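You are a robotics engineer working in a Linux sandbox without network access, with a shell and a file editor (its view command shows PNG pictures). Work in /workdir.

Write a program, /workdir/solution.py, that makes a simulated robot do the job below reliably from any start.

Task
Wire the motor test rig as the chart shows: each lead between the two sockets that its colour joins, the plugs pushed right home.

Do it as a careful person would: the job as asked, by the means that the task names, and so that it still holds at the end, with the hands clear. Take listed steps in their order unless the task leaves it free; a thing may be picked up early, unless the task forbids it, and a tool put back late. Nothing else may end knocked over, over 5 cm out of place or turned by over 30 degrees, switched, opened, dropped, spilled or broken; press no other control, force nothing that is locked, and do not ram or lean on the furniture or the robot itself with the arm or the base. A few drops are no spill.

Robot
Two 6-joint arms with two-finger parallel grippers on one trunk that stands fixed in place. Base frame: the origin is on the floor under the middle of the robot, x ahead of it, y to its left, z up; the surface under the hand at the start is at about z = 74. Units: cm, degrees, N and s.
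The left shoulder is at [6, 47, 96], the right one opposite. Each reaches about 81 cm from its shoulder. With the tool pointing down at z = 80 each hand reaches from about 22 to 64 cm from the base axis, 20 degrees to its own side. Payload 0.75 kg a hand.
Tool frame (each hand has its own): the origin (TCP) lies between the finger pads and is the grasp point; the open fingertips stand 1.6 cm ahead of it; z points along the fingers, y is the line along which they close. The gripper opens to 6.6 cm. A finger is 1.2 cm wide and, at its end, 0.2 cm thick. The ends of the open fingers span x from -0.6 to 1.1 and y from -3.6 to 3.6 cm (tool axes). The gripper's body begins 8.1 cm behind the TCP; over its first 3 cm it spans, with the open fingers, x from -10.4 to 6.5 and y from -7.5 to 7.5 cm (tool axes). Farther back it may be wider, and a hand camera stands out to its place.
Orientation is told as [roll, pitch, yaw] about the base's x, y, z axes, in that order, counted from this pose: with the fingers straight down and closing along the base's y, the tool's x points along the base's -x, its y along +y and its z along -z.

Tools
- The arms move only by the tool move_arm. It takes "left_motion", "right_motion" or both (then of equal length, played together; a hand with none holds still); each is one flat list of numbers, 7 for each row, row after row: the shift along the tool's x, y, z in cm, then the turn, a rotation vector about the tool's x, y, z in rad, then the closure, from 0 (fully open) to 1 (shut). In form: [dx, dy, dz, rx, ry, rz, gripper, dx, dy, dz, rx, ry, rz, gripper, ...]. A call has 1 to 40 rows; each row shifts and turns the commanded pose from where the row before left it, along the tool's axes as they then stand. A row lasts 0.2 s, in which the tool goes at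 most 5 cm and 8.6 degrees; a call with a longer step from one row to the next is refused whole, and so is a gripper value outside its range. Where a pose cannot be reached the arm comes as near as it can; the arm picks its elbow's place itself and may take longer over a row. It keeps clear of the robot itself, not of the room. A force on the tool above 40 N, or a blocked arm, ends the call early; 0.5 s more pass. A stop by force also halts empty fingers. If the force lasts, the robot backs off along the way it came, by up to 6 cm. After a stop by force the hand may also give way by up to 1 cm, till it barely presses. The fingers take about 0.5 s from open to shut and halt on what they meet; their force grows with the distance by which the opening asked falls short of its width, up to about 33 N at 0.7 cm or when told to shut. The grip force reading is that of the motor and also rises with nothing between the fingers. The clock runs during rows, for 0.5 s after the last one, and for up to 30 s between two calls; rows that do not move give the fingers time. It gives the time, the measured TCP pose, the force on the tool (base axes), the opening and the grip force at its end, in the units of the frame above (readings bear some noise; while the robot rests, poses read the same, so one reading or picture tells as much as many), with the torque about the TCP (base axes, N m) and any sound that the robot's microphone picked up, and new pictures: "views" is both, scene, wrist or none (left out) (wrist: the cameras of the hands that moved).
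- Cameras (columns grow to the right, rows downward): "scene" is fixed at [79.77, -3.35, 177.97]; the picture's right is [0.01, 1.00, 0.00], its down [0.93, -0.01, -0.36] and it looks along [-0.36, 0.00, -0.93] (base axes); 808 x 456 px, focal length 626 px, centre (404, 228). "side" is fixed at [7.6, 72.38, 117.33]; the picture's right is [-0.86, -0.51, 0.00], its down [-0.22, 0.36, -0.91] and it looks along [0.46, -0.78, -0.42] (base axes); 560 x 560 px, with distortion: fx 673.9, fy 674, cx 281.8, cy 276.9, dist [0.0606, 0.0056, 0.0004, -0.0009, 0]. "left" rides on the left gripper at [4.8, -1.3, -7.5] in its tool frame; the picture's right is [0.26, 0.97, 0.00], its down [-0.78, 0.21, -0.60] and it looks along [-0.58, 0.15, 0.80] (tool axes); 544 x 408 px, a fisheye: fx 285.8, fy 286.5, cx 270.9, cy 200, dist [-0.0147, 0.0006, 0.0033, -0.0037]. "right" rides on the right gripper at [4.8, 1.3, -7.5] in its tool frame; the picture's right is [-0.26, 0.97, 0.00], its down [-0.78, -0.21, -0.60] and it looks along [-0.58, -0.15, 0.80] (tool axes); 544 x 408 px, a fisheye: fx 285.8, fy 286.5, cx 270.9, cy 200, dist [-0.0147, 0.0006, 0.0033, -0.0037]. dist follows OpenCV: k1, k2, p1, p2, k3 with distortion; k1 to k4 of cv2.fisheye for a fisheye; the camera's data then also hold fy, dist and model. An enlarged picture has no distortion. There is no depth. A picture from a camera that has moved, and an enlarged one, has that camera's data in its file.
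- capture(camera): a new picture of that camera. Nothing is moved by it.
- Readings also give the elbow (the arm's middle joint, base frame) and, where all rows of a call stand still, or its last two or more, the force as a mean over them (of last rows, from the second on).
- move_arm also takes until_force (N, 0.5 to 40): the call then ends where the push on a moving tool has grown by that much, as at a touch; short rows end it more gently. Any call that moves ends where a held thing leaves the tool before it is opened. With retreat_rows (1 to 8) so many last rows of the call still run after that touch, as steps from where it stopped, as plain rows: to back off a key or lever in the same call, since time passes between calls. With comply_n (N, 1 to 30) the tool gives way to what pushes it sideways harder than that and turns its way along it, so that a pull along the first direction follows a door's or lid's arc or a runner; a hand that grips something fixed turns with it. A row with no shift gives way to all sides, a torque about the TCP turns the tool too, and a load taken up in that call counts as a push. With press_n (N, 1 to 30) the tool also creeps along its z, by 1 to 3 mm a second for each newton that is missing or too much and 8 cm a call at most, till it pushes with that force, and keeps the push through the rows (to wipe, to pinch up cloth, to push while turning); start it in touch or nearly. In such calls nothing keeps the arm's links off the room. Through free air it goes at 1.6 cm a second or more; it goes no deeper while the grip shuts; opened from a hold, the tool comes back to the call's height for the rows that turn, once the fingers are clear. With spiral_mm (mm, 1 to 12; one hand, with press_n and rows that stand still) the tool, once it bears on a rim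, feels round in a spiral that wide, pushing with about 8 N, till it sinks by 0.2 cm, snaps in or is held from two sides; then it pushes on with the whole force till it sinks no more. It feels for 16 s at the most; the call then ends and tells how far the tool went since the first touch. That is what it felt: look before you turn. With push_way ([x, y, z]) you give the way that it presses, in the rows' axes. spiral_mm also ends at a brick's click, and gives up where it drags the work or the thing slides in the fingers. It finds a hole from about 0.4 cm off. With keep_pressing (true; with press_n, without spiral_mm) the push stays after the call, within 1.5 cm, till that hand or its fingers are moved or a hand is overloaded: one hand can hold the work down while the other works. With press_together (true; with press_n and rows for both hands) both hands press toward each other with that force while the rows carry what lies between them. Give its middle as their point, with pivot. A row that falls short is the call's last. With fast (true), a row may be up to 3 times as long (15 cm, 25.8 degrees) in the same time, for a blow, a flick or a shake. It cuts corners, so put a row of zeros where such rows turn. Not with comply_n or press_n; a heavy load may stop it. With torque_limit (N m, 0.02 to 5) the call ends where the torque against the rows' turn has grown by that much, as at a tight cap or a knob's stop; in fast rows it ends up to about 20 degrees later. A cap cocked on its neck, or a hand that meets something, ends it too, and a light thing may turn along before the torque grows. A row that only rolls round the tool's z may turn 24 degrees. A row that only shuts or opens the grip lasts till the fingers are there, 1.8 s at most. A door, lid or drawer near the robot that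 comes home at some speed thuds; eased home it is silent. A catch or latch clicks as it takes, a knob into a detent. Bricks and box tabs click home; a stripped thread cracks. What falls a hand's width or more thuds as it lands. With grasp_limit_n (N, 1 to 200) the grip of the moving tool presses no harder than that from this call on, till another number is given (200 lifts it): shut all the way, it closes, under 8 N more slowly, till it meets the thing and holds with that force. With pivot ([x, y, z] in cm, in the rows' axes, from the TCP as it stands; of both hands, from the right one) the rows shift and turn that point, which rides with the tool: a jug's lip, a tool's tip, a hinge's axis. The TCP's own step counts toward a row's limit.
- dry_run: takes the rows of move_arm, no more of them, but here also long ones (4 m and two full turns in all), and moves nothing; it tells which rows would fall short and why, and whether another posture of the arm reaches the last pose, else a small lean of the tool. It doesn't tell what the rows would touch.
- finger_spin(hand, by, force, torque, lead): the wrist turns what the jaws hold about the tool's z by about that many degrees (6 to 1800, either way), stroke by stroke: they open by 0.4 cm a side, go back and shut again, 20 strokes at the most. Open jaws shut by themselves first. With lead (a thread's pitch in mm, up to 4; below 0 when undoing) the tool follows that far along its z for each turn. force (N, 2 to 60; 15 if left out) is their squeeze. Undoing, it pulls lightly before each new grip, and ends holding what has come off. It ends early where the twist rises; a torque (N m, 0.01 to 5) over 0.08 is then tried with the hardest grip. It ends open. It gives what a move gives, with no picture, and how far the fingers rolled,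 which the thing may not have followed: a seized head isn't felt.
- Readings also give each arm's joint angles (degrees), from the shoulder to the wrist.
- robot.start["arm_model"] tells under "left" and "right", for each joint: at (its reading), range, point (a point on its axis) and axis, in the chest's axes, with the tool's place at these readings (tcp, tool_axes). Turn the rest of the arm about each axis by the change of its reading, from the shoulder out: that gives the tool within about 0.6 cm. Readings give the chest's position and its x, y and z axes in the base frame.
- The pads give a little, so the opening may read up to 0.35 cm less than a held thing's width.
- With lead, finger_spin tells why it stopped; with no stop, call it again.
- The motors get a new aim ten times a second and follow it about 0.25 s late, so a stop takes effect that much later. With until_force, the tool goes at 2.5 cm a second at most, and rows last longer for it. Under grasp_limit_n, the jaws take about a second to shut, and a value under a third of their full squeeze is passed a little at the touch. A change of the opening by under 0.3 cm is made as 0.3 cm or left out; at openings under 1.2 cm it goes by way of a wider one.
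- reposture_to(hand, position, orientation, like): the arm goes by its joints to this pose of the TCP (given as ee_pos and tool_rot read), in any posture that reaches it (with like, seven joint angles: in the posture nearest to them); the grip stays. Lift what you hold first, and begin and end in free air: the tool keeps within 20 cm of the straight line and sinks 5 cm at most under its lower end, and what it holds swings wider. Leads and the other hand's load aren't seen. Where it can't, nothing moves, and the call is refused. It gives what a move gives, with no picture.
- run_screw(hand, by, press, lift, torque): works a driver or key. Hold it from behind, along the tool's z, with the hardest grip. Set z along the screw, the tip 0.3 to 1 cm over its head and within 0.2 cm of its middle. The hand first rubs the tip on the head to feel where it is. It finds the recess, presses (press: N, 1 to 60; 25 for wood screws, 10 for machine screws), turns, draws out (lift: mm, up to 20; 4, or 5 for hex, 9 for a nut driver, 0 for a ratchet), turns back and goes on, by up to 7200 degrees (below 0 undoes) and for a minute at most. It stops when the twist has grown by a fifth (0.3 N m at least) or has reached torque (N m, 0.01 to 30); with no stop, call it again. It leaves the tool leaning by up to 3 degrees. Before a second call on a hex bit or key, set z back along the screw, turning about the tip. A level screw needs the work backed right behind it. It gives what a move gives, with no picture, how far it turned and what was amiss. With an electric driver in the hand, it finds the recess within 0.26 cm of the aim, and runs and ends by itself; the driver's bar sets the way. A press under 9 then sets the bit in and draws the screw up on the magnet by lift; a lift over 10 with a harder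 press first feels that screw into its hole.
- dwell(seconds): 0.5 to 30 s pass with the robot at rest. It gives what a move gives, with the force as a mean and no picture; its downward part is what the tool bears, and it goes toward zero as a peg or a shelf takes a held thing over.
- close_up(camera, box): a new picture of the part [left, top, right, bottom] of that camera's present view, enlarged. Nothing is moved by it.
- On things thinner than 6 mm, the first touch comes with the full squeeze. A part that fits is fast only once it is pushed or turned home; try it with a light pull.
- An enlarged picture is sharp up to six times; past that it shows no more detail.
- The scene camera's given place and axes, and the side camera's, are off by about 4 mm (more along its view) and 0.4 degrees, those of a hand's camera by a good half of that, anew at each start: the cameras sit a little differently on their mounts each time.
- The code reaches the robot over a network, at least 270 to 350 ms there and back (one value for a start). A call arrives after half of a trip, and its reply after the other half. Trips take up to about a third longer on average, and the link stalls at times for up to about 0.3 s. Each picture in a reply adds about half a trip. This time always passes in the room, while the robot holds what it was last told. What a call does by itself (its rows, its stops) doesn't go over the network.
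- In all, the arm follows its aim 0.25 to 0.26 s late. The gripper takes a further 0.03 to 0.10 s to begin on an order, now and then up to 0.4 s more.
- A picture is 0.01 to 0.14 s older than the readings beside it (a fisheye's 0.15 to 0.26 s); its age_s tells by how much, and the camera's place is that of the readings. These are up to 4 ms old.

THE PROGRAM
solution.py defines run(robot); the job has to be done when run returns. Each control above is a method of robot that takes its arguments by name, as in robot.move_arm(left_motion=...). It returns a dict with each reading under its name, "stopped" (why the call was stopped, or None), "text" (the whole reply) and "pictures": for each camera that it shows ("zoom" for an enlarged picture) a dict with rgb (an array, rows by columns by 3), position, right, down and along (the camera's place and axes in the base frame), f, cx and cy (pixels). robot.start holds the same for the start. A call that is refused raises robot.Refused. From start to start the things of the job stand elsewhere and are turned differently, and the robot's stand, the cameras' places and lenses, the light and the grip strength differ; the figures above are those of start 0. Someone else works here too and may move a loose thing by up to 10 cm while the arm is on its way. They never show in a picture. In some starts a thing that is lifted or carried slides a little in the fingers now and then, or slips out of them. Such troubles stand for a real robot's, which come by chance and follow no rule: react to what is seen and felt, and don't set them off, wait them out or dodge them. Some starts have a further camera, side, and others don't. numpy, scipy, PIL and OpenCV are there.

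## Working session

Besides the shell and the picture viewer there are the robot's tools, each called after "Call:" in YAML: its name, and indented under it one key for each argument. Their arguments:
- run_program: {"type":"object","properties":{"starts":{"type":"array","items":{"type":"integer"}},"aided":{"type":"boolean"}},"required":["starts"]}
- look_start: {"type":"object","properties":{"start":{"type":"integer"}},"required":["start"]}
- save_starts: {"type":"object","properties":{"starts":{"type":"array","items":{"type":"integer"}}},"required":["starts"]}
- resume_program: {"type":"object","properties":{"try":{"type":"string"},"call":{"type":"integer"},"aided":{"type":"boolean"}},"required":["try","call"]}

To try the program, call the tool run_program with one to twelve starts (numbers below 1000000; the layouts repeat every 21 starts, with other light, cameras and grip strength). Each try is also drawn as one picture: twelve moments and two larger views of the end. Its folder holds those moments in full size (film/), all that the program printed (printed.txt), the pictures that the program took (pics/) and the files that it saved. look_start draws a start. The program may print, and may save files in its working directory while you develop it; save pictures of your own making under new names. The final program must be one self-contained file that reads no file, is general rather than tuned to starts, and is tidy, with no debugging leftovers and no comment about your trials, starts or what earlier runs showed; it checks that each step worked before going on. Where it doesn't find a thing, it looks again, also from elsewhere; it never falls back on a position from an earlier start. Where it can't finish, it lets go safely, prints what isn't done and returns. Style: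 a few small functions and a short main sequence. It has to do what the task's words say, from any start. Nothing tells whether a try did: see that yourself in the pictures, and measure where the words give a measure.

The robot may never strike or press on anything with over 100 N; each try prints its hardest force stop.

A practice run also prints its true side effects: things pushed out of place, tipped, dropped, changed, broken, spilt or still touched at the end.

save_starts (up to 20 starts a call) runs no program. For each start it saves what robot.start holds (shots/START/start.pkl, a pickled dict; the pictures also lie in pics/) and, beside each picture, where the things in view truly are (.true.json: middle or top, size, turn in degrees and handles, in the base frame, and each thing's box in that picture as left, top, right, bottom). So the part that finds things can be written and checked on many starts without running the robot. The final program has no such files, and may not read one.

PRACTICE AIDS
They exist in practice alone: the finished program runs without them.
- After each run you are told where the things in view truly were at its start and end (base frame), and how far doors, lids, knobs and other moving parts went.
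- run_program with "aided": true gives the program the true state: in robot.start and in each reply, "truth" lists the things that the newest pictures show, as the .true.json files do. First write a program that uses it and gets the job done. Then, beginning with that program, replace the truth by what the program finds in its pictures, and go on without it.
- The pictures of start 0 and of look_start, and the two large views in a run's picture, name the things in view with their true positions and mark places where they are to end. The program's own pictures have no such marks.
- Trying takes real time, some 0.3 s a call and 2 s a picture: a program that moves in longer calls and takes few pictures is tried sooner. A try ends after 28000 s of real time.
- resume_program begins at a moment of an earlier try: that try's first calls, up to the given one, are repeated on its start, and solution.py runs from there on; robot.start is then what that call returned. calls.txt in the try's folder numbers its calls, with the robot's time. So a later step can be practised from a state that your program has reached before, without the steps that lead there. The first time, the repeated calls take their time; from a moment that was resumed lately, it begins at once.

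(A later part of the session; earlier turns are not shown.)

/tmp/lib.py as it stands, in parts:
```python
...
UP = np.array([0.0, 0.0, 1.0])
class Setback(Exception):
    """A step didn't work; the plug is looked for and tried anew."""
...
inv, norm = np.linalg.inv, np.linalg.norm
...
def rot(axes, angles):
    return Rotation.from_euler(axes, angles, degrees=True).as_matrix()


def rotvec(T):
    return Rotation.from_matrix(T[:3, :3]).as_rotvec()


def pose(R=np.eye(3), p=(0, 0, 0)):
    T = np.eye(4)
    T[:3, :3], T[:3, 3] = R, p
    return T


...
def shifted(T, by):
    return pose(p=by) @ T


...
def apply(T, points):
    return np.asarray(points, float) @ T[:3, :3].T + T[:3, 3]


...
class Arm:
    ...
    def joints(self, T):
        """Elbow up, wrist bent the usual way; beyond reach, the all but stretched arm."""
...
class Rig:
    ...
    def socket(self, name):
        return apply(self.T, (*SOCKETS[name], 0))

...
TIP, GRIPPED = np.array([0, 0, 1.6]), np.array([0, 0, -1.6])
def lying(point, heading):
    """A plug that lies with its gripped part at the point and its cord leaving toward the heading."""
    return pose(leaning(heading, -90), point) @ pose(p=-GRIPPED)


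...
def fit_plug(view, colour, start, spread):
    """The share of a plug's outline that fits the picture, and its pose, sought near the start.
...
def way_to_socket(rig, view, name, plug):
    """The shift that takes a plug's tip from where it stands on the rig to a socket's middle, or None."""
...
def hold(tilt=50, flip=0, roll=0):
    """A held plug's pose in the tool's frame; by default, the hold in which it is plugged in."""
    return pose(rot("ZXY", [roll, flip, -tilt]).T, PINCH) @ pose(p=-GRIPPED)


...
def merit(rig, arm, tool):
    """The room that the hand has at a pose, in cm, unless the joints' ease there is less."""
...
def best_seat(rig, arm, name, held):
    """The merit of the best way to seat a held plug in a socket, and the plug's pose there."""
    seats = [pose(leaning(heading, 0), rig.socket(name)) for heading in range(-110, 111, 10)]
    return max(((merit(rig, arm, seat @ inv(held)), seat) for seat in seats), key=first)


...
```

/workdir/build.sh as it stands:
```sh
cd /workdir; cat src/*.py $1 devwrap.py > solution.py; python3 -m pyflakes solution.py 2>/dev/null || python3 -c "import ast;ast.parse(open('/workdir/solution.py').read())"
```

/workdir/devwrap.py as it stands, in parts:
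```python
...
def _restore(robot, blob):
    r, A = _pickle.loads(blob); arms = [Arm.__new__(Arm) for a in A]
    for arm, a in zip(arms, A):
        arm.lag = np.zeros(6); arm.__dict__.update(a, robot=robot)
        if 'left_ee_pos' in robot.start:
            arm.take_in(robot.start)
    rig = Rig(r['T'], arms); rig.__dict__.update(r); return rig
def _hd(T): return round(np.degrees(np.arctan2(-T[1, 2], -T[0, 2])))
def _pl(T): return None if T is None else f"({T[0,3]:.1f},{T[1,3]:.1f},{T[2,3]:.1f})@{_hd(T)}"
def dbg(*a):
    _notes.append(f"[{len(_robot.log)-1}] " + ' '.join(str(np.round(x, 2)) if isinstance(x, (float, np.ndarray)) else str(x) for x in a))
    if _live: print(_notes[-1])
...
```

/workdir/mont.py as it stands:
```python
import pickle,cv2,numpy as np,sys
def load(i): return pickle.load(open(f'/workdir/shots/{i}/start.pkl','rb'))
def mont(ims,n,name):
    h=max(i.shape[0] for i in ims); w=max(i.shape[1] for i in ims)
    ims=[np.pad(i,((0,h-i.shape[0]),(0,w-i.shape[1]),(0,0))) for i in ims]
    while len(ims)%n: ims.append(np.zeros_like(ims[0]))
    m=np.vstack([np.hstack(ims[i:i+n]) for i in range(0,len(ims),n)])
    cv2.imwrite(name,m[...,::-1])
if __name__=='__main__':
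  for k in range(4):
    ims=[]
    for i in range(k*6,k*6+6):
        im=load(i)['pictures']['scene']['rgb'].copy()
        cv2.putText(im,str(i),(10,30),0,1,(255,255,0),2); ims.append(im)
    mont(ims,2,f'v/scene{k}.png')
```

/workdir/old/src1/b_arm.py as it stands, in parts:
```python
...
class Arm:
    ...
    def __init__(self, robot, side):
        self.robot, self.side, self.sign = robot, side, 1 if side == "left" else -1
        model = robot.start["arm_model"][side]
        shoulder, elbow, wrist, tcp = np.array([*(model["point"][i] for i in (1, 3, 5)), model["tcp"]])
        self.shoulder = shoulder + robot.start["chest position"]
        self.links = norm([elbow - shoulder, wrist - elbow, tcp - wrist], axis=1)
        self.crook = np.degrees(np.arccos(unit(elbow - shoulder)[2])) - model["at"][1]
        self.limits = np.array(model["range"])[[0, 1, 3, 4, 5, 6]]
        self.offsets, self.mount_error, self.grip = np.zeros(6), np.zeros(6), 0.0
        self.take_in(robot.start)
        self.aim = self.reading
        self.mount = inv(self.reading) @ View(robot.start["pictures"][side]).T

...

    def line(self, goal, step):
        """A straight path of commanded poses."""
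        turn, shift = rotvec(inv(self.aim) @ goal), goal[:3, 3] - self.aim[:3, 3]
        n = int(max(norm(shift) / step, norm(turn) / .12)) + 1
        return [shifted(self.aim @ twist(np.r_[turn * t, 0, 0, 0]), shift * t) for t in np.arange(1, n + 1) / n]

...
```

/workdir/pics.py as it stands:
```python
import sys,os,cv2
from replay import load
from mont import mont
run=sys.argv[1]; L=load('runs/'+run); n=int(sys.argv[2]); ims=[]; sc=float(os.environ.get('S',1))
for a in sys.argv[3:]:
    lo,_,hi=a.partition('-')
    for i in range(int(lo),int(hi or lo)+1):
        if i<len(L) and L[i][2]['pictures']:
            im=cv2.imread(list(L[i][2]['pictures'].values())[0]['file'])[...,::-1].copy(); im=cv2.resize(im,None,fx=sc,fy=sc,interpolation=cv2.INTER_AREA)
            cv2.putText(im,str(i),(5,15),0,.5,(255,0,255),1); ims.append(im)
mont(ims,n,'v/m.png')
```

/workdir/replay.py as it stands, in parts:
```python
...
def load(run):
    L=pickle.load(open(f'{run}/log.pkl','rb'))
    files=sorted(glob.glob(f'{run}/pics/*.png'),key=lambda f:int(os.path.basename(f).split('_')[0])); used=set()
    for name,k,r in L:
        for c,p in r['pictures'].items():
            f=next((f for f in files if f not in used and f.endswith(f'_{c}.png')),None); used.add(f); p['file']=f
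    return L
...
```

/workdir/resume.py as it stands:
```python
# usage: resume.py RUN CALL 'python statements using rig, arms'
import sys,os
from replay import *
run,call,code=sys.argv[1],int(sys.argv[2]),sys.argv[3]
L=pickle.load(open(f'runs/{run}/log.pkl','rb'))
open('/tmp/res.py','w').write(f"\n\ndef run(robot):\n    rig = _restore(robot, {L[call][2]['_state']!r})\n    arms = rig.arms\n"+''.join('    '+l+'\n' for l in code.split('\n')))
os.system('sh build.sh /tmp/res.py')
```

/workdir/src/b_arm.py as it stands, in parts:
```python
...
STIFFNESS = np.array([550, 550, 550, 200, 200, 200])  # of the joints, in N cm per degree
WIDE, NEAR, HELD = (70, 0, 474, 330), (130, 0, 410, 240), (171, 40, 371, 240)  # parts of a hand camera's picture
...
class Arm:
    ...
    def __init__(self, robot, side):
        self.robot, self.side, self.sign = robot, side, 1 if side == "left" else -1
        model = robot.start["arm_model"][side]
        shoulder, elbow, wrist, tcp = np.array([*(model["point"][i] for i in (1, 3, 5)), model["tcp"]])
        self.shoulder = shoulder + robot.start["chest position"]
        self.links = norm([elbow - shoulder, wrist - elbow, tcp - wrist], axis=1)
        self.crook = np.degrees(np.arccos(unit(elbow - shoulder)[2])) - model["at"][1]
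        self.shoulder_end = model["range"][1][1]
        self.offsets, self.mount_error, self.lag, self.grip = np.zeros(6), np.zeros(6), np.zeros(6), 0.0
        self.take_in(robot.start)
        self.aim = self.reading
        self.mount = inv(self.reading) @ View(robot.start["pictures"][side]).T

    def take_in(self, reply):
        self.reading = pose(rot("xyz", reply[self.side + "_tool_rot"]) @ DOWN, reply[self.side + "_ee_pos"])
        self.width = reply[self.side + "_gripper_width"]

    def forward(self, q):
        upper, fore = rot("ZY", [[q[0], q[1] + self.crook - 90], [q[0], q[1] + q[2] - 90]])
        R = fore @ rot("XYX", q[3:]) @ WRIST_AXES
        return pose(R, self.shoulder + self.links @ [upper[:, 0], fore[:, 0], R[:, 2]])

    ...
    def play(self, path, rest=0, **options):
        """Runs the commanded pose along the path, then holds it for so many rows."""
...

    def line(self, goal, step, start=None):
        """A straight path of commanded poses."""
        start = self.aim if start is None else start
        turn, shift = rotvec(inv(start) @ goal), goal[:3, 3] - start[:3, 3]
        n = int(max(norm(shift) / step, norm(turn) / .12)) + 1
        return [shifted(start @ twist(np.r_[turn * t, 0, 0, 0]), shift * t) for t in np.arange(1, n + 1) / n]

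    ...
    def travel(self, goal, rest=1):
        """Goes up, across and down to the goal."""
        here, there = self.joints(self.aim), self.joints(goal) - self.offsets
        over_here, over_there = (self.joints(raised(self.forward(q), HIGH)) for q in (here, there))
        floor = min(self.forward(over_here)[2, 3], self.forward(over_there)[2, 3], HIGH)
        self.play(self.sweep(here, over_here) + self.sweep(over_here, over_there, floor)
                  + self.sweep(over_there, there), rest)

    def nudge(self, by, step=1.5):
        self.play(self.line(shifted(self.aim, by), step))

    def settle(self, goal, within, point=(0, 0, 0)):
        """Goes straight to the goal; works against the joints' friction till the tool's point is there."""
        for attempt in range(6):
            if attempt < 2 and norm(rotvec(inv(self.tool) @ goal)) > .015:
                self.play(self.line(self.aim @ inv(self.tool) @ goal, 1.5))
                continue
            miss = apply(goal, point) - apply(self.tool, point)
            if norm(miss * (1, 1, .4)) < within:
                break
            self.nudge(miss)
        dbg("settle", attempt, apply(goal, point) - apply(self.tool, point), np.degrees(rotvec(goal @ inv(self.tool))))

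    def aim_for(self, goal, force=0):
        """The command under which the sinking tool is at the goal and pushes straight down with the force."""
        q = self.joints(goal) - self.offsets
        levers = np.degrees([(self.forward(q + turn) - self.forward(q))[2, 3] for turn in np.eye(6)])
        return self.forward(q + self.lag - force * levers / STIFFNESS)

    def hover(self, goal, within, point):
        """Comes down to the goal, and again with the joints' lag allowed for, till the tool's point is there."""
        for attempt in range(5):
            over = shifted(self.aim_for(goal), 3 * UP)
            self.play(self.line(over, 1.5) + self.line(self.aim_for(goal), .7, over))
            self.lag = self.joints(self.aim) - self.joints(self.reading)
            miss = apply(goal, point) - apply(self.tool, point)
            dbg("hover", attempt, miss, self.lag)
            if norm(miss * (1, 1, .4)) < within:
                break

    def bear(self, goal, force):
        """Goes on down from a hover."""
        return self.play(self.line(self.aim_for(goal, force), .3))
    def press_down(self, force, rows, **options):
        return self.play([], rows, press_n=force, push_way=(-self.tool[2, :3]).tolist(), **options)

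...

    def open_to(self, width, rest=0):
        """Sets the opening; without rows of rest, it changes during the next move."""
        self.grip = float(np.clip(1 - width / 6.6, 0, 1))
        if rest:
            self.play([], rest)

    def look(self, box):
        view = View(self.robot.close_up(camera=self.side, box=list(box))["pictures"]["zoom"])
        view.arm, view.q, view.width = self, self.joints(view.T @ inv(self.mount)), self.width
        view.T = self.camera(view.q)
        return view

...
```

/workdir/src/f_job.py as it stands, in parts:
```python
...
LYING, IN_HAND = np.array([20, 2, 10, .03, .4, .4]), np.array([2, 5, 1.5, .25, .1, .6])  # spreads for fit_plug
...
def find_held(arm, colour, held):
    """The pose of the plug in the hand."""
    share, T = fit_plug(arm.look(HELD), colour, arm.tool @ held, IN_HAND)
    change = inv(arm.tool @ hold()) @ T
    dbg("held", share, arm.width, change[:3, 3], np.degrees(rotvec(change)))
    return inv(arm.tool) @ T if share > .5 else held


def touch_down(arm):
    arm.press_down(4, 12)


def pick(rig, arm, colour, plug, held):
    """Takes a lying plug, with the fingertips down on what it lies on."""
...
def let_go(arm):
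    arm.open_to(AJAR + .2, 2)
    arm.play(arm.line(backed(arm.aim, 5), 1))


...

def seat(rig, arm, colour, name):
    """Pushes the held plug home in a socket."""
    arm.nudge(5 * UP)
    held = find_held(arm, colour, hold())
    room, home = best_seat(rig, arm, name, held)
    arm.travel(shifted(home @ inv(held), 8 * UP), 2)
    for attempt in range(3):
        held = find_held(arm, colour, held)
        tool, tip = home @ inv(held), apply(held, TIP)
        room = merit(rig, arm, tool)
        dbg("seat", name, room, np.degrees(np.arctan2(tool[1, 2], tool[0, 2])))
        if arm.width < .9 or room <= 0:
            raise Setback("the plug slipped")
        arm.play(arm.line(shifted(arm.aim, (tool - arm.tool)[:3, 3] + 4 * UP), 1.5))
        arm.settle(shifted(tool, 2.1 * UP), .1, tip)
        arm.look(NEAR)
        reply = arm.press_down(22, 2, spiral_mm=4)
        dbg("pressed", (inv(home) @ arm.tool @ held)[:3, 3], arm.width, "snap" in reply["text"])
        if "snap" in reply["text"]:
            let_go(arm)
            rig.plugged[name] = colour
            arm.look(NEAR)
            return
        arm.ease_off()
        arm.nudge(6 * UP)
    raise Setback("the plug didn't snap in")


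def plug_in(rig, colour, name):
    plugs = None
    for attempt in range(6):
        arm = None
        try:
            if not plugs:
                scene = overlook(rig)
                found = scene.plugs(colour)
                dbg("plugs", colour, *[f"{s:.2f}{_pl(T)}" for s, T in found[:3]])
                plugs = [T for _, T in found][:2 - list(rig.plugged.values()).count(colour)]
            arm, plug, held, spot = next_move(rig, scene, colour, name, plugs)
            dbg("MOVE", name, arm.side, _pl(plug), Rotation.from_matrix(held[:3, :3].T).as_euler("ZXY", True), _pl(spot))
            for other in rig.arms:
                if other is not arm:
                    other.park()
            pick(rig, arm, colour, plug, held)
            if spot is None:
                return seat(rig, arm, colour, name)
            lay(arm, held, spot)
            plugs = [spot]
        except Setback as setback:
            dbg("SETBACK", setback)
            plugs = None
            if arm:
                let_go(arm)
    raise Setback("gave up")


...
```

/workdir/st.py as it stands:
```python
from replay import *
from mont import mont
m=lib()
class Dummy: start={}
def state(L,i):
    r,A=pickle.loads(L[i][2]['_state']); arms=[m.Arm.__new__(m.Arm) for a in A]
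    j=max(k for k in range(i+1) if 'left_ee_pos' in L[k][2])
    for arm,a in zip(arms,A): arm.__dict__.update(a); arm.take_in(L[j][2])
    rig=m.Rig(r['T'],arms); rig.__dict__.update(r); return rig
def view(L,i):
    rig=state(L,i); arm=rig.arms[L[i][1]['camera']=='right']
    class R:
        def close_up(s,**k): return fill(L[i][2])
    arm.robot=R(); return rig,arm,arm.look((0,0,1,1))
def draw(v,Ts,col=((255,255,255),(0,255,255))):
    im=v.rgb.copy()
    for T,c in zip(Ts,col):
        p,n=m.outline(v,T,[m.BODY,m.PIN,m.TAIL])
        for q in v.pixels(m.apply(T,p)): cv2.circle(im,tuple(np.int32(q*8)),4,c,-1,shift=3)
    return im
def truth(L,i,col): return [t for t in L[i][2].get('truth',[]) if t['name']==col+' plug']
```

```bash
cd /workdir; cat runs/018_start9/notes.txt | cut -c1-200 | head -18; python3 - <<'E'
from st import *
L=load('runs/018_start9'); p=None
print(L[-1][2]['text'][:300])
for i in list(range(3,30))+list(range(84,100)):
    arm=state(L,i).arms[0]; a,q=arm.joints(arm.aim),arm.joints(arm.reading)
    if p is not None: print(i,'dcmd',a-p[0],'dq',q-p[1],'lag',a-q)
    p=a,q
E
```

```text
[11] SUPPLY + 1 0 0.35 [[ 1.18  0.13  0.05  0.29  0.3   0.3   0.16 -0.01]
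 [ 0.25  0.17  0.19  0.08  0.1   0.1   0.02  0.04]]
[25] SUPPLY + 1 0 0.35 [[ 1.78  1.39  1.19  1.09  0.99  1.04  0.66  0.66  0.59  0.29  0.1  -0.4 ]
 [ 0.19  0.09  0.04  0.04  0.05  0.12  0.04  0.03  0.11  0.06  0.04  0.16]]
[39] SUPPLY + 0.6 0 0.35 [[ 2.26  2.14  1.73  1.19  1.21  1.25  1.07  1.09  0.82  0.51  0.12 -0.02]
 [ 0.3   0.3   0.18  0.1   0.09  0.08  0.06  0.11  0.2   0.21  0.06  0.06]]
[57] SUPPLY + 0.6 0 0.35 [[ 1.62  1.39  1.14  0.9   0.98  0.58  0.4   0.4   0.43  0.53  0.75  0.51  0.54  0.21  0.03 -0.22]
 [ 0.28  0.27  0.15  0.14  0.2   0.15  0.19  0.16  0.1   0.02  0.16  0.12  0.18  0.03  0.06  0.01]]
[75] SUPPLY + 0.8 1 0.35 [[ 1.95  1.88  1.32  0.98  1.03  0.82  0.83  0.72  0.56  0.76  0.83  0.93  0.08  0.84  0.65 -0.  ]
 [ 0.21  0.32  0.1   0.07  0.1   0.03  0.06  0.12  0.2   0.11  0.16  0.36  0.1   0.31  0.3   0.12]]
[98] SUPPLY + 0.8 1 0.35 [[1.28 1.23 0.38 1.05 0.95 0.4  0.9  0.63 0.38 0.33 0.42 0.46 0.22 1.   0.72 0.52 0.24 0.83 0.6  0.62]
 [0.14 0.31 0.11 0.27 0.28 0.1  0.33 0.29 0.   0.05 0.12 0.16 0.16 0.37 0.24 0.04 0.07 0.34 0.22 0.08]]
[108] SUPPLY + 1 0 0.2 [[ 1.02  0.97  0.87  0.64  0.58  0.35  0.32 -0.11]
 [ 0.1   0.08  0.11  0.07  0.09  0.14  0.08  0.17]]
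[129] SUPPLY + 1 0 0.2 [[ 1.23  1.15  1.2   1.27  1.38  1.49  1.16  1.02  0.99  0.79  0.63  0.65  0.72  0.76  0.52  0.39  0.21  0.18 -0.23]
 [ 0.26  0.08  0.08  0.03  0.1   0.2   0.11  0.1   0.08  0.05  0.1   0.08  0.06  0.12  0.09  0.1   0.07  0.09  0.15]]
Traceback (most recent call last):
  File "solution.py", line 936, in run
t: 237.0
left_ee_pos: [40.82, 8.75, 90.29]
left_tool_rot: [4.2, -49.1, 63.9]
left_wrist_force: [0.3, -0.7, -3.7]
left_wrist_torque: [-0.12, 0.03, -0.12]
left_gripper_width: 1.12
left_grip_force: 0.1
left_joint angles: [60.6, 71.7, 0.0, 11.5, -44.4, 124.1, 109.6]
left_elbow: [20.9, 20.59, 99.79]
left
4 dcmd [ 0.04  1.37  0.6  -0.34 -0.62  0.09] dq [ 0.    1.77 -0.08 -0.32 -0.4   0.01] lag [ 0.05 -0.1   1.04 -0.27 -0.62  0.34]
5 dcmd [ 0.   -0.32  1.32 -1.06 -0.71  1.27] dq [-0.    0.07  1.74 -1.37 -0.96  1.68] lag [ 0.06 -0.48  0.61  0.04 -0.37 -0.06]
6 dcmd [ 0.01  0.41 -0.8   0.41  0.28 -0.48] dq [ 0.01  0.05  0.01  0.14 -0.01 -0.27] lag [ 0.06 -0.12 -0.2   0.31 -0.08 -0.27]
7 dcmd [-0.01  0.47 -0.92  0.48  0.31 -0.59] dq [ 0.    0.29 -0.93  0.46  0.23 -0.52] lag [ 0.05  0.07 -0.19  0.33  0.   -0.33]
8 dcmd [-0.04 -0.18  0.34 -0.14 -0.15  0.15] dq [-0.    0.03 -0.07  0.05  0.03 -0.06] lag [ 0.   -0.13  0.22  0.14 -0.18 -0.12]
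9 dcmd [-0.04 -0.21  0.41 -0.18 -0.17  0.2 ] dq [0. 0. 0. 0. 0. 0.] lag [-0.04 -0.34  0.63 -0.04 -0.35  0.07]
10 dcmd [-0.04 -0.21  0.4  -0.18 -0.17  0.19] dq [ 0.   -0.02  0.27 -0.2  -0.01  0.2 ] lag [-0.09 -0.53  0.76 -0.02 -0.5   0.07]
11 dcmd [-0.02  0.32  0.08 -0.43 -0.3   0.5 ] dq [-0.04  0.06  0.28 -0.49 -0.33  0.57] lag [-0.07 -0.27  0.56  0.04 -0.46 -0.01]
12 dcmd [ 0.   -1.55 -1.01  2.64  1.85 -3.18] dq [ 0.02 -0.04 -0.59  2.91  1.75 -3.66] lag [-0.1  -1.78  0.15 -0.23 -0.36  0.47]
13 dcmd [-0.62 -1.86  1.41 -1.66 -1.55  2.03] dq [-0.7  -2.03  1.06 -1.85 -1.25  2.19] lag [-0.02 -1.61  0.5  -0.04 -0.67  0.3 ]
14 dcmd [ 0.12  0.5   0.26  0.05 -0.54  0.02] dq [-0.01 -0.04  0.39  0.13 -0.74 -0.1 ] lag [ 0.11 -1.07  0.37 -0.11 -0.47  0.42]
15 dcmd [ 0.04 -0.2   1.07 -1.   -0.6   1.2 ] dq [-0.   -0.03  0.85 -0.78 -0.72  1.08] lag [ 0.16 -1.24  0.59 -0.34 -0.35  0.54]
16 dcmd [-0.    0.06  0.58 -0.74 -0.45  0.87] dq [ 0.05  0.06  0.36 -0.75 -0.24  0.88] lag [ 0.1  -1.24  0.81 -0.33 -0.56  0.52]
17 dcmd [-0.    0.17  0.37 -0.64 -0.38  0.75] dq [-0.05 -0.1   0.51 -0.69 -0.52  0.76] lag [ 0.14 -0.96  0.67 -0.28 -0.42  0.51]
18 dcmd [ 0.04  0.23  0.27 -0.63 -0.32  0.75] dq [ 0.02  0.05  0.16 -0.49 -0.15  0.69] lag [ 0.16 -0.79  0.79 -0.41 -0.59  0.57]
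19 dcmd [ 0.04  0.23  0.27 -0.65 -0.31  0.77] dq [-0.01 -0.02  0.13 -0.55 -0.34  0.61] lag [ 0.21 -0.55  0.93 -0.51 -0.55  0.74]
20 dcmd [ 0.05  0.04  0.63 -0.89 -0.41  1.05] dq [ 0.09  0.01  0.75 -1.07 -0.38  1.32] lag [ 0.18 -0.52  0.81 -0.33 -0.59  0.47]
21 dcmd [-0.    0.38 -0.02 -0.46 -0.24  0.54] dq [-0.02 -0.05  0.18 -0.18 -0.32  0.18] lag [ 0.2  -0.09  0.61 -0.62 -0.5   0.82]
22 dcmd [-0.03  0.32  0.1  -0.53 -0.29  0.59] dq [ 0.04  0.18 -0.03 -0.76 -0.25  0.9 ] lag [ 0.12  0.05  0.73 -0.38 -0.54  0.52]
23 dcmd [-0.05  0.07  0.57 -0.85 -0.45  0.95] dq [-0.02  0.13  0.44 -0.92 -0.42  0.99] lag [ 0.09 -0.    0.87 -0.31 -0.58  0.48]
24 dcmd [-0.01  0.18  0.36 -0.76 -0.35  0.86] dq [-0.01  0.04  0.32 -0.4  -0.35  0.54] lag [ 0.09  0.14  0.91 -0.67 -0.57  0.81]
25 dcmd [-0.04  0.25  0.23 -0.66 -0.32  0.74] dq [-0.02  0.05  0.95 -1.39 -0.62  1.52] lag [ 0.08  0.35  0.19  0.05 -0.28  0.03]
26 dcmd [ 0.   -1.75 -0.71  3.36  1.57 -3.86] dq [ 0.03 -0.03 -0.36  3.29  1.38 -3.84] lag [ 0.05 -1.37 -0.17  0.13 -0.08  0.02]
27 dcmd [ 1.16 -0.09 -4.48  4.41  4.19 -4.81] dq [ 1.15 -0.11 -4.2   4.17  3.79 -4.6 ] lag [ 0.06 -1.35 -0.44  0.36  0.32 -0.19]
28 dcmd [ 0.09  0.37 -0.25 -0.33  0.19  0.5 ] dq [ 0.05 -0.13 -1.09  0.11  0.94 -0.08] lag [ 0.11 -0.86  0.41 -0.08 -0.43  0.4 ]
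29 dcmd [ 0.07 -0.16  1.01 -0.92 -0.55  1.14] dq [ 0.12  0.11  0.13 -0.84  0.02  1.03] lag [ 0.06 -1.13  1.28 -0.16 -1.01  0.51]
84 dcmd [-0.65  2.23 -2.63  0.28 -0.88 -0.36] dq [-0.68  2.2  -1.81  0.69 -1.16 -1.01] lag [ 0.09 -1.1   0.46 -0.57 -0.73  1.15]
85 dcmd [-0.21 -0.59  1.14 -0.52 -0.47  0.57] dq [-0.08  0.04  0.44 -0.22 -0.48  0.7 ] lag [-0.04 -1.73  1.17 -0.86 -0.72  1.02]
86 dcmd [-0.11 -0.49  0.95 -0.43 -0.39  0.47] dq [-0.18 -0.37  1.11 -0.28 -0.6   0.3 ] lag [ 0.03 -1.85  1.   -1.01 -0.51  1.2 ]
87 dcmd [-0.    0.27  0.18 -0.52 -0.31  0.62] dq [-0.03 -0.09  0.38 -0.62 -0.36  0.72] lag [ 0.07 -1.5   0.8  -0.91 -0.46  1.09]
88 dcmd [ 0.04  0.29  0.14 -0.54 -0.27  0.66] dq [-0.    0.04 -0.13 -0.3   0.02  0.32] lag [ 0.12 -1.25  1.08 -1.16 -0.75  1.43]
89 dcmd [ 0.09 -0.11  0.22 -0.19 -0.01  0.26] dq [ 0.01  0.02 -0.05 -0.2   0.04  0.27] lag [ 0.2  -1.38  1.36 -1.16 -0.79  1.41]
90 dcmd [ 0.11 -0.17  0.32 -0.27 -0.03  0.35] dq [-0.02 -0.1   0.62 -0.42 -0.31  0.5 ] lag [ 0.33 -1.45  1.05 -1.   -0.51  1.27]
91 dcmd [ 0.12  0.11 -1.27  0.04  0.16  0.  ] dq [ 0.09 -0.08 -0.93 -0.14  0.17  0.13] lag [ 0.36 -1.26  0.71 -0.83 -0.53  1.14]
92 dcmd [ 0.09 -0.68  1.31 -0.82 -0.36  1.  ] dq [ 0.13  0.02  0.51 -0.8  -0.16  0.9 ] lag [ 0.31 -1.96  1.51 -0.85 -0.73  1.24]
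93 dcmd [ 0.02 -0.45  0.87 -0.53 -0.26  0.63] dq [ 0.02 -0.21  0.68 -0.25 -0.16  0.25] lag [ 0.31 -2.21  1.7  -1.13 -0.84  1.62]
94 dcmd [-0.    0.21  0.31 -0.65 -0.34  0.75] dq [-0.   -0.1   0.86 -1.   -0.68  1.26] lag [ 0.31 -1.9   1.15 -0.78 -0.5   1.11]
95 dcmd [-0.02  0.39 -1.2  -0.42 -0.24  0.48] dq [ 0.04 -0.02 -0.64 -0.46 -0.17  0.49] lag [ 0.25 -1.48  0.59 -0.75 -0.57  1.11]
96 dcmd [-0.04 -0.62  1.2  -0.73 -0.4   0.83] dq [ 0.04 -0.03  0.57 -1.03 -0.19  1.17] lag [ 0.17 -2.08  1.22 -0.45 -0.77  0.77]
97 dcmd [-0.   -0.4   0.77 -0.49 -0.23  0.57] dq [-0.03 -0.38  0.7  -0.33 -0.3   0.34] lag [ 0.19 -2.1   1.29 -0.61 -0.71  1.  ]
98 dcmd [-0.    0.14  0.43 -0.79 -0.36  0.91] dq [ 0.03 -0.02  0.16 -0.75 -0.21  0.8 ] lag [ 0.17 -1.93  1.56 -0.65 -0.86  1.11]
99 dcmd [ 0.   -1.53 -1.1   3.45  1.68 -3.99] dq [-0.   -1.57  0.09  2.84  1.16 -3.31] lag [ 0.17 -1.9   0.37 -0.04 -0.33  0.43]
```

```bash
cd /workdir; python3 - <<'E'
p='src/b_arm.py'; s=open(p).read()
old=s[s.index('    def settle(self'):s.index('    def open_to')]
s=s.replace(old,'''    def settle(self, goal, within, point=(0, 0, 0)):
        """Goes straight to the goal; works against the joints' friction till the tool's point is there."""
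        for attempt in range(15):
            miss = apply(goal, point) - apply(self.tool, point)
            miss[2] -= np.clip(miss[2], -.1, .1)
            if attempt < 2 and norm(rotvec(inv(self.tool) @ goal)) > .015:
                self.play(self.line(self.aim @ inv(self.tool) @ goal, .7))
            elif norm(miss) > within:
                self.nudge(.75 * miss, .7)
            else:
                break
        dbg("settle", attempt, apply(goal, point) - apply(self.tool, point), np.degrees(rotvec(goal @ inv(self.tool))))

    def touch_down(self):
        """Goes down till the tool bears on something. The commanded height is then unknown till ease_off."""
        self.play([], 12, press_n=4, push_way=(-self.tool[2, :3]).tolist())

    def ease_off(self):
        """Ends a press with a stop on force, which sets the commanded height to the measured one."""
        aim = self.aim
        self.play(self.line(shifted(aim, 2 * UP), .5), until_force=1)
        self.aim = shifted(aim, (self.reading - aim)[2, 3] * UP)

    def bear(self, force):
        """Winds the joints up by as much as it takes for the tool to meet this force; tells whether that snapped."""
        q = self.joints(self.reading)
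        levers = np.degrees([(self.forward(q + turn) - self.forward(q))[:3, 3] for turn in np.eye(6)])
        goal = self.forward(self.joints(self.aim) + levers @ (self.force - force) / STIFFNESS)
        return "snap" in self.play(self.line(goal, .3))["text"]

''')
s=s.replace("self.offsets, self.mount_error, self.lag, self.grip = np.zeros(6), np.zeros(6), np.zeros(6), 0.0","self.offsets, self.mount_error, self.grip = np.zeros(6), np.zeros(6), 0.0")
s=s.replace('''        self.width = reply[self.side + "_gripper_width"]''','''        self.width, self.force = reply[self.side + "_gripper_width"], np.array(reply[self.side + "_wrist_force"])''')
s=s.replace('''    def line(self, goal, step, start=None):
        """A straight path of commanded poses."""
        start = self.aim if start is None else start
        turn, shift = rotvec(inv(start) @ goal), goal[:3, 3] - start[:3, 3]
        n = int(max(norm(shift) / step, norm(turn) / .12)) + 1
        return [shifted(start @ twist''','''    def line(self, goal, step):
        """A straight path of commanded poses."""
        turn, shift = rotvec(inv(self.aim) @ goal), goal[:3, 3] - self.aim[:3, 3]
        n = int(max(norm(shift) / step, norm(turn) / .12)) + 1
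        return [shifted(self.aim @ twist''')
import re
s=re.sub(r'            if options: dbg\(.*\n','            if reply["stopped"] and "until_force" not in options: dbg("STOP", reply["stopped"][:70])\n',s)
open(p,'w').write(s)

p='src/f_job.py'; s=open(p).read()
s=s.replace('''def touch_down(arm):
    arm.press_down(4, 12)


''','').replace("touch_down(arm)","arm.touch_down()")
old=s[s.index('def seat('):s.index('def plug_in')]
s=s.replace(old,'''def land(arm, held, upright, point, within):
    """Sets the held plug down with its tip on a point; gives the place at which the tip comes to rest."""
    tool, tip = pose(upright, point) @ pose(p=-TIP) @ inv(held), apply(held, TIP)
    arm.play(arm.line(shifted(arm.aim @ inv(arm.tool) @ tool, 1.5 * UP), 1))
    arm.settle(shifted(tool, .3 * UP), within, tip)
    arm.touch_down()
    return apply(arm.tool, tip)


def push_home(arm, tip, mouth):
    """Pushes ever harder, and wiggles, as a plug jams under a sideways force; tells whether it snapped in."""
    snapped = False
    for step, force in enumerate((9, 15, 20, 24, 26, 28, 30, 30, 32, 32, 32, 32)):
        depth = (mouth - apply(arm.tool, tip))[2]
        if snapped or (force > 20 and depth < .5):
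            break
        sideways = rot("Z", 135 * step)[:2, 0] * 7 * (force > 24) if depth > .7 else arm.force[:2]
        snapped = arm.bear(np.r_[sideways, force])
        dbg("  bear", force, apply(arm.tool, tip) - mouth, arm.force, snapped, _truth(mouth))
    arm.play(arm.line(arm.reading, .7))
    return snapped


def seat(rig, arm, colour, name):
    """Pushes the held plug home in a socket. Set down beside it first, the tip shows how far off it is."""
    arm.nudge(5 * UP)
    held = find_held(arm, colour, hold())
    home = best_seat(rig, arm, name, held)[1]
    upright, mouth, sure = home[:3, :3], home[:3, 3], False
    aside = max((.8 * rot("Z", angle)[:, 0] for angle in range(0, 360, 60)),
                key=lambda shift: merit(rig, arm, shifted(home, shift + UP) @ inv(held)))
    arm.travel(shifted(home @ inv(held), 8 * UP), 2)
    for attempt in range(6):
        held = find_held(arm, colour, held)
        room = merit(rig, arm, home @ inv(held))
        dbg("seat", name, room, np.degrees(np.arctan2(-upright[1, 0], -upright[0, 0])))
        if arm.width < .9 or room <= 0:
            raise Setback("the plug slipped")
        tip = land(arm, held, upright, mouth, .07) if sure else land(arm, held, upright, mouth + aside, .2)
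        dbg("landed", sure, upright.T @ (tip - mouth), arm.force, _truth(mouth))
        if sure and tip[2] < mouth[2] - .2:
            arm.ease_off()
            if push_home(arm, apply(held, TIP), mouth):
                let_go(arm)
                rig.plugged[name] = colour
                arm.look(NEAR)
                return
            arm.nudge(4 * UP)
            continue
        view = arm.look(HELD)
        share, plug = fit_plug(view, colour, arm.tool @ held, IN_HAND)
        way = way_to_socket(rig, view, name, plug)
        sure = share > .5 and way is not None
        if sure:
            mouth = apply(plug, TIP) + way
            dbg("way", share, upright.T @ way, upright.T @ (mouth - rig.socket(name)))
        arm.ease_off()
        arm.nudge(2.5 * UP)
    raise Setback("the plug didn't snap in")


''')
open(p,'w').write(s)
p='devwrap.py'; s=open(p).read()
s=s.replace("arm.lag = np.zeros(6); ","")
s=s.replace("def _hd(T)","""def _truth(p):
    t = [t for t in _robot.log[-1][2].get('truth', []) if t['name'].endswith(' plug')]
    if t:
        t = min(t, key=lambda t: norm(np.array(t['centre']) - p - 2 * UP)); return f"T{t['centre']}/{t['tilt']}"
def _hd(T)""")
open(p,'w').write(s)
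E
python3 resume.py 013_start9 57 "seat(rig,arms[0],'yellow','SWITCH OUT')
for colour, name in [('yellow','METER A'),('green','METER COM')]: plug_in(rig, colour, name)"
```

```text
(no output)
```

Call:
resume_program:
  try: "013_start9"
  call: 57
  aided: true

```text
start 9: the program ran to its end; ended at 361 s after 140 calls; force stops 0; side effects: none; picture: runs/019_start9/film.png
truly, at the start (base frame, cm): red lead middle [60.7, 28.1, 74.2]; red plug middle [49.7, 30.5, 74.6], turned -91.0 degrees; red plug middle [49.6, 26.3, 74.6], turned -91.0 degrees; yellow lead middle [53.9, 15.6, 74.2]; yellow plug middle [42.7, 16.5, 74.6], turned -84.0 degrees; yellow plug middle [43.2, 12.3, 74.6], turned -84.0 degrees; green lead middle [58.8, 7.9, 74.2]; green plug middle [47.6, 8.4, 74.6], turned -82.0 degrees; green plug middle [48.2, 4.2, 74.6], turned -82.0 degrees; blue lead middle [62.4, -36.4, 74.3]; blue plug middle [53.9, -32.9, 74.6], turned -90.0 degrees; blue plug middle [53.9, -37.1, 74.6], turned -90.0 degrees; black lead middle [53.3, -48.7, 74.2]; black plug middle [42.3, -46.7, 74.6], turned -90.0 degrees; black plug middle [42.3, -50.8, 74.6], turned -90.0 degrees
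truly, at the end (base frame, cm): red lead middle [60.7, 28.1, 74.2]; red plug middle [49.7, 30.5, 74.6], turned -91.0 degrees; red plug middle [49.6, 26.3, 74.6], turned -91.0 degrees; yellow lead middle [44.7, -1.2, 77.5]; yellow plug middle [44.6, -9.4, 79.3], turned -119.0 degrees; yellow plug middle [32.7, 8.6, 74.6], turned 36.0 degrees; green lead middle [58.8, 7.9, 74.2]; green plug middle [47.6, 8.4, 74.6], turned -81.0 degrees; green plug middle [48.2, 4.2, 74.6], turned -82.0 degrees; blue lead middle [62.4, -36.4, 74.3]; blue plug middle [53.9, -32.9, 74.6], turned -90.0 degrees; blue plug middle [53.9, -37.1, 74.6], turned -90.0 degrees; black lead middle [53.3, -48.7, 74.2]; black plug middle [42.3, -46.7, 74.6], turned -90.0 degrees; black plug middle [42.3, -50.8, 74.6], turned -90.0 degrees
EXC e)
                                                                      ~~~~~~~^^^^^^^^^^^^^^^^^^^
  File "solution.py", line 879, in plug_in
    raise Setback("gave up")
<run_path>.Setback: gave up
```

```bash
cd /workdir; cut -c1-170 runs/019_start9/notes.txt | grep -v -e "near . 0.[6-9]"
```

```text
[2] held 0.86 1.04 [-0.08 -0.    0.11] [-0.15 -1.8   0.14]
[4] held 0.89 1.03 [ 0.03 -0.03  0.07] [0.01 1.47 0.49]
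[4] seat SWITCH OUT 1.4 -30.0
[7] settle 2 [-0.09 -0.01  0.02] [ 0.32  0.19 -0.04]
[8] landed False [ 0.46 -0.41  0.02] [-1.7  2.7  6.5] T[44.1, -9.4, 80.8]/2
[9] socket 0.73132133
[9] way 0.83 [-0.5  0.3  0. ] [-0.07 -0.14  0.02]
[12] held 0.87 1.03 [ 0.06 -0.02 -0.02] [-0.02  2.38  0.87]
[12] seat SWITCH OUT 1.41 -30.0
[23] settle 10 [-0.02  0.05 -0.04] [0.16 0.15 0.28]
[24] landed True [-0.26  0.02 -0.06] [-6.1  9.2  6.6] T[44.9, -9.6, 80.8]/4
[25] socket 0.8624295
[25] way 0.84 [0.08 0.01 0.  ] [-0.16 -0.09  0.08]
[28] held 0.86 1.03 [0.22 0.01 0.03] [-0.5   4.36  0.98]
[28] seat SWITCH OUT 1.36 -30.0
[44] settle 14 [-0.05 -0.03  0.22] [-0.32  0.17  0.32]
[45] landed True [-0.28 -0.03 -0.09] [-3.1  4.4  7.4] T[45.1, -9.7, 80.8]/2
[46] socket 0.8600901
[46] way 0.8 [0.38 0.09 0.  ] [-0.1  -0.12  0.03]
[49] held 0.86 1.03 [ 0.11 -0.    0.  ] [-0.2   4.14  1.21]
[49] seat SWITCH OUT 1.41 -30.0
[53] settle 3 [ 0.01 -0.06 -0.13] [ 0.11  0.33 -0.04]
[54] landed True [-0.02  0.    0.42] [-5.8  7.9  8. ] T[44.7, -9.5, 80.4]/3
[56]   bear 9 [-0.03  0.05 -0.48] [ 2.5 -5.   4.5] False T[44.7, -9.5, 80.3]/3
[57]   bear 15 [-0.21  0.14 -1.07] [-0.3  2.2 12.1] False T[44.6, -9.4, 79.7]/0
[58]   bear 20 [-0.32  0.19 -1.56] [ 3.9 -6.  14.3] True T[44.6, -9.4, 79.3]/1
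[67] plugs yellow 1.07(40.0,7.7,74.5)@-45 0.57(44.5,3.5,74.5)@135 0.55(53.7,-0.0,75.5)@180
[67] MOVE METER A left (40.0,7.7,74.5)@-45 [ -0.   0. -95.] (36.0,10.8,74.5)@-90
[71] settle 2 [ 0.12 -0.03  0.14] [-0.55  0.03 -0.07]
[74] settle 2 [0.05 0.01 0.23] [ 0.11 -0.17  0.04]
[75] down [-0.25 -0.1  -0.14]
[77] grip 1.09 [-0.26  0.07 -0.14] [ 0.97 -0.96  0.  ]
[79] settle 1 [-0.18  0.08 -0.08] [ 0.14  0.62 -0.34]
[83] MOVE METER A right (36.0,10.8,74.5)@-90 [ -0.   0. -50.] None
[86] SETBACK the plug lies awkwardly
[93] plugs yellow 1.15(35.0,10.7,74.5)@-45 0.75(52.4,0.1,75.5)@-90 0.62(44.5,2.2,74.5)@-15
[93] MOVE METER A left (35.0,10.7,74.5)@-45 [ -0.   0. -80.] (36.0,7.8,74.5)@-90
[97] settle 2 [-0.03 -0.15  0.22] [-0.1  -0.21 -0.14]
[100] settle 2 [ 0.08 -0.12 -0.  ] [-0.29 -0.1  -0.16]
[101] down [-0.2  -0.07  0.2 ]
[103] grip 1.04 [-0.18 -0.33  0.15] [ 1.04 -1.18  0.  ]
[105] settle 1 [-0.17 -0.03 -0.11] [ 0.23  0.7  -0.15]
[109] MOVE METER A right (36.0,7.8,74.5)@-90 [ -0.   0. -50.] None
[112] SETBACK the plug lies awkwardly
[119] plugs yellow 1.14(35.6,7.8,74.5)@-60 0.63(38.9,2.4,74.5)@120 0.53(54.1,-0.2,75.5)@180
[119] MOVE METER A right (35.6,7.8,74.5)@-60 [180.   0.  55.] (32.6,10.8,74.5)@-75
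[124] settle 3 [ 0.13 -0.04  0.1 ] [ 0.11 -0.08  0.37]
[126] settle 1 [-0.01 -0.05 -0.22] [ 0.02  0.04 -0.37]
[127] down [-0.05  0.15 -0.04]
[129] grip 1.08 [ 0.    0.06 -0.02] [-0.05 -0.03  0.  ]
[132] settle 2 [-0.04  0.1  -0.19] [ 0.67 -0.23  0.09]
[136] MOVE METER A right (32.6,10.8,74.5)@-75 [ -0.   0. -50.] None
[138] SETBACK the plug lies awkwardly
Traceback (most recent call last):
  File "solution.py", line 936, in run
    try: _run(_robot)
         ~~~~^^^^^^^^
  File "solution.py", line 896, in run
    for colour, name in [('yellow','METER A'),('green','METER COM')]: plug_in(rig, colour, name)
                                                                      ~~~~~~~^^^^^^^^^^^^^^^^^^^
  File "solution.py", line 879, in plug_in
    raise Setback("gave up")
<run_path>.Setback: gave up
```

```bash
cd /workdir; python3 - <<'E'
from st import *
L=load('runs/019_start9'); print([(i,L[i][1]['camera'][0]) for i in range(58,len(L)) if L[i][0]=='close_up'])
E
S=.62 python3 pics.py 019_start9 4 62 66 67 69 85 92 93 111 118 119 121 138
```

```text
[(62, 'l'), (64, 'l'), (65, 'l'), (66, 'r'), (67, 'r'), (69, 'l'), (72, 'l'), (86, 'r'), (90, 'l'), (91, 'l'), (92, 'r'), (93, 'r'), (95, 'l'), (98, 'l'), (112, 'r'), (116, 'l'), (117, 'l'), (118, 'r'), (119, 'r'), (121, 'r'), (125, 'r'), (138, 'r')]
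```

View /workdir/runs/019_start9/film.png

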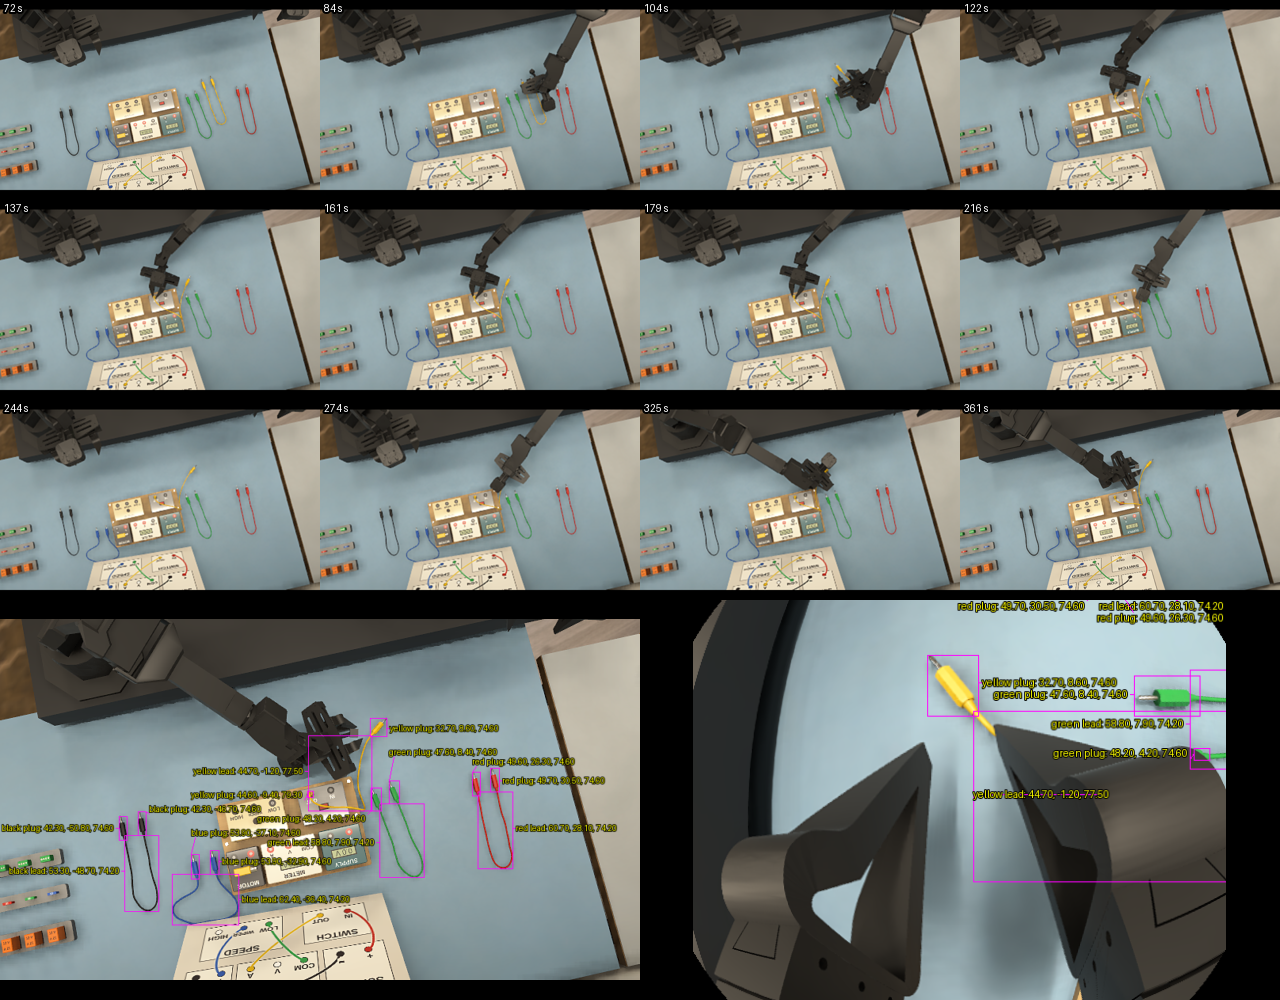

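```bash
cd /workdir; cat > t_map.py <<'E'
from st import *
L=load('runs/019_start9'); rig=state(L,67); print(rig.T[:3,3],np.degrees(m.rotvec(rig.T))[2])
for arm in rig.arms:
  print(arm.side)
  for x in (24,28,32,36):
    row=[]
    for y in range(20,-41,-10):
        ok=[h for h in range(-180,180,15) if m.merit(rig,arm,m.lying((x,y,74.55),h)@m.inv(m.hold()))>.45]
        iv=[]; 
        for h in ok:
            if iv and h-iv[-1][1]==15: iv[-1][1]=h
            else: iv.append([h,h])
        row.append(f"y{y}:"+','.join(f'{a}..{b}' for a,b in iv))
    print(x,' | '.join(row))
E
python3 t_map.py; cat t_next.py | head -50
```

```text
[ 49.67 -14.79  78.15] 0.7487286703054503
left
24 y20:-45..45 | y10:-30..45 | y0:15..45 | y-10:45..45 | y-20: | y-30: | y-40:
28 y20:-75..75 | y10:-15..75 | y0:15..75 | y-10:45..75 | y-20: | y-30: | y-40:
32 y20:-105..75 | y10:-105..-105,0..90 | y0:30..90 | y-10:60..90 | y-20: | y-30: | y-40:
36 y20:-120..-75,-15..90 | y10:-120..-120,15..90 | y0:45..90 | y-10:75..90 | y-20: | y-30: | y-40:
right
24 y20: | y10:-45..-45 | y0:-45..0 | y-10:-30..30 | y-20:-30..30 | y-30:-30..30 | y-40:-30..30
28 y20: | y10:-75..-45 | y0:-75..-45 | y-10:-60..-45 | y-20:-60..-45,45..60 | y-30:-60..-15,45..60 | y-40:-60..60
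32 y20: | y10:-90..-75 | y0:-90..-60 | y-10:-90..-75,105..105 | y-20:-75..-60,75..105 | y-30:-75..-15,75..90 | y-40:-75..30,75..90
36 y20: | y10:-90..-90 | y0:-90..-90 | y-10:-90..-90,120..120 | y-20:-90..-60,90..120 | y-30:-90..-30,90..120 | y-40:-90..30,90..120
from chk import *
from t_plan import setup,ORDER
import t_plan
m=t_plan.m
for s in S:
    rig,arms,th=setup(s); rig.T=S[s]['T']; V=views(s); t=time.time()
    M=m.Map(rig,[V[1],V[2],V[4],V[5]],(21,68,rig.T[1,3]-45,rig.T[1,3]+55)); print(s,time.time()-t)
    for c,n in ORDER[::2]:
        t=time.time(); F=M.plugs(c); t1=time.time()
        hd=lambda T:round(np.degrees(np.arctan2(-T[1,2],-T[0,2])))
        try:
            a,P,H,sp=m.next_move(rig,M,c,n,[T for _,T in F[:2]])
            print('  ',c,np.array([f[0] for f in F]),a.side,P[:2,3],hd(P),m.Rotation.from_matrix(H[:3,:3].T).as_euler('ZXY',True),None if sp is None else (sp[:2,3].round(0).tolist(),hd(sp)),'%.1f %.1f'%(t1-t,time.time()-t1))
        except m.Setback as e: print('  ',c,e,time.time()-t1)
```

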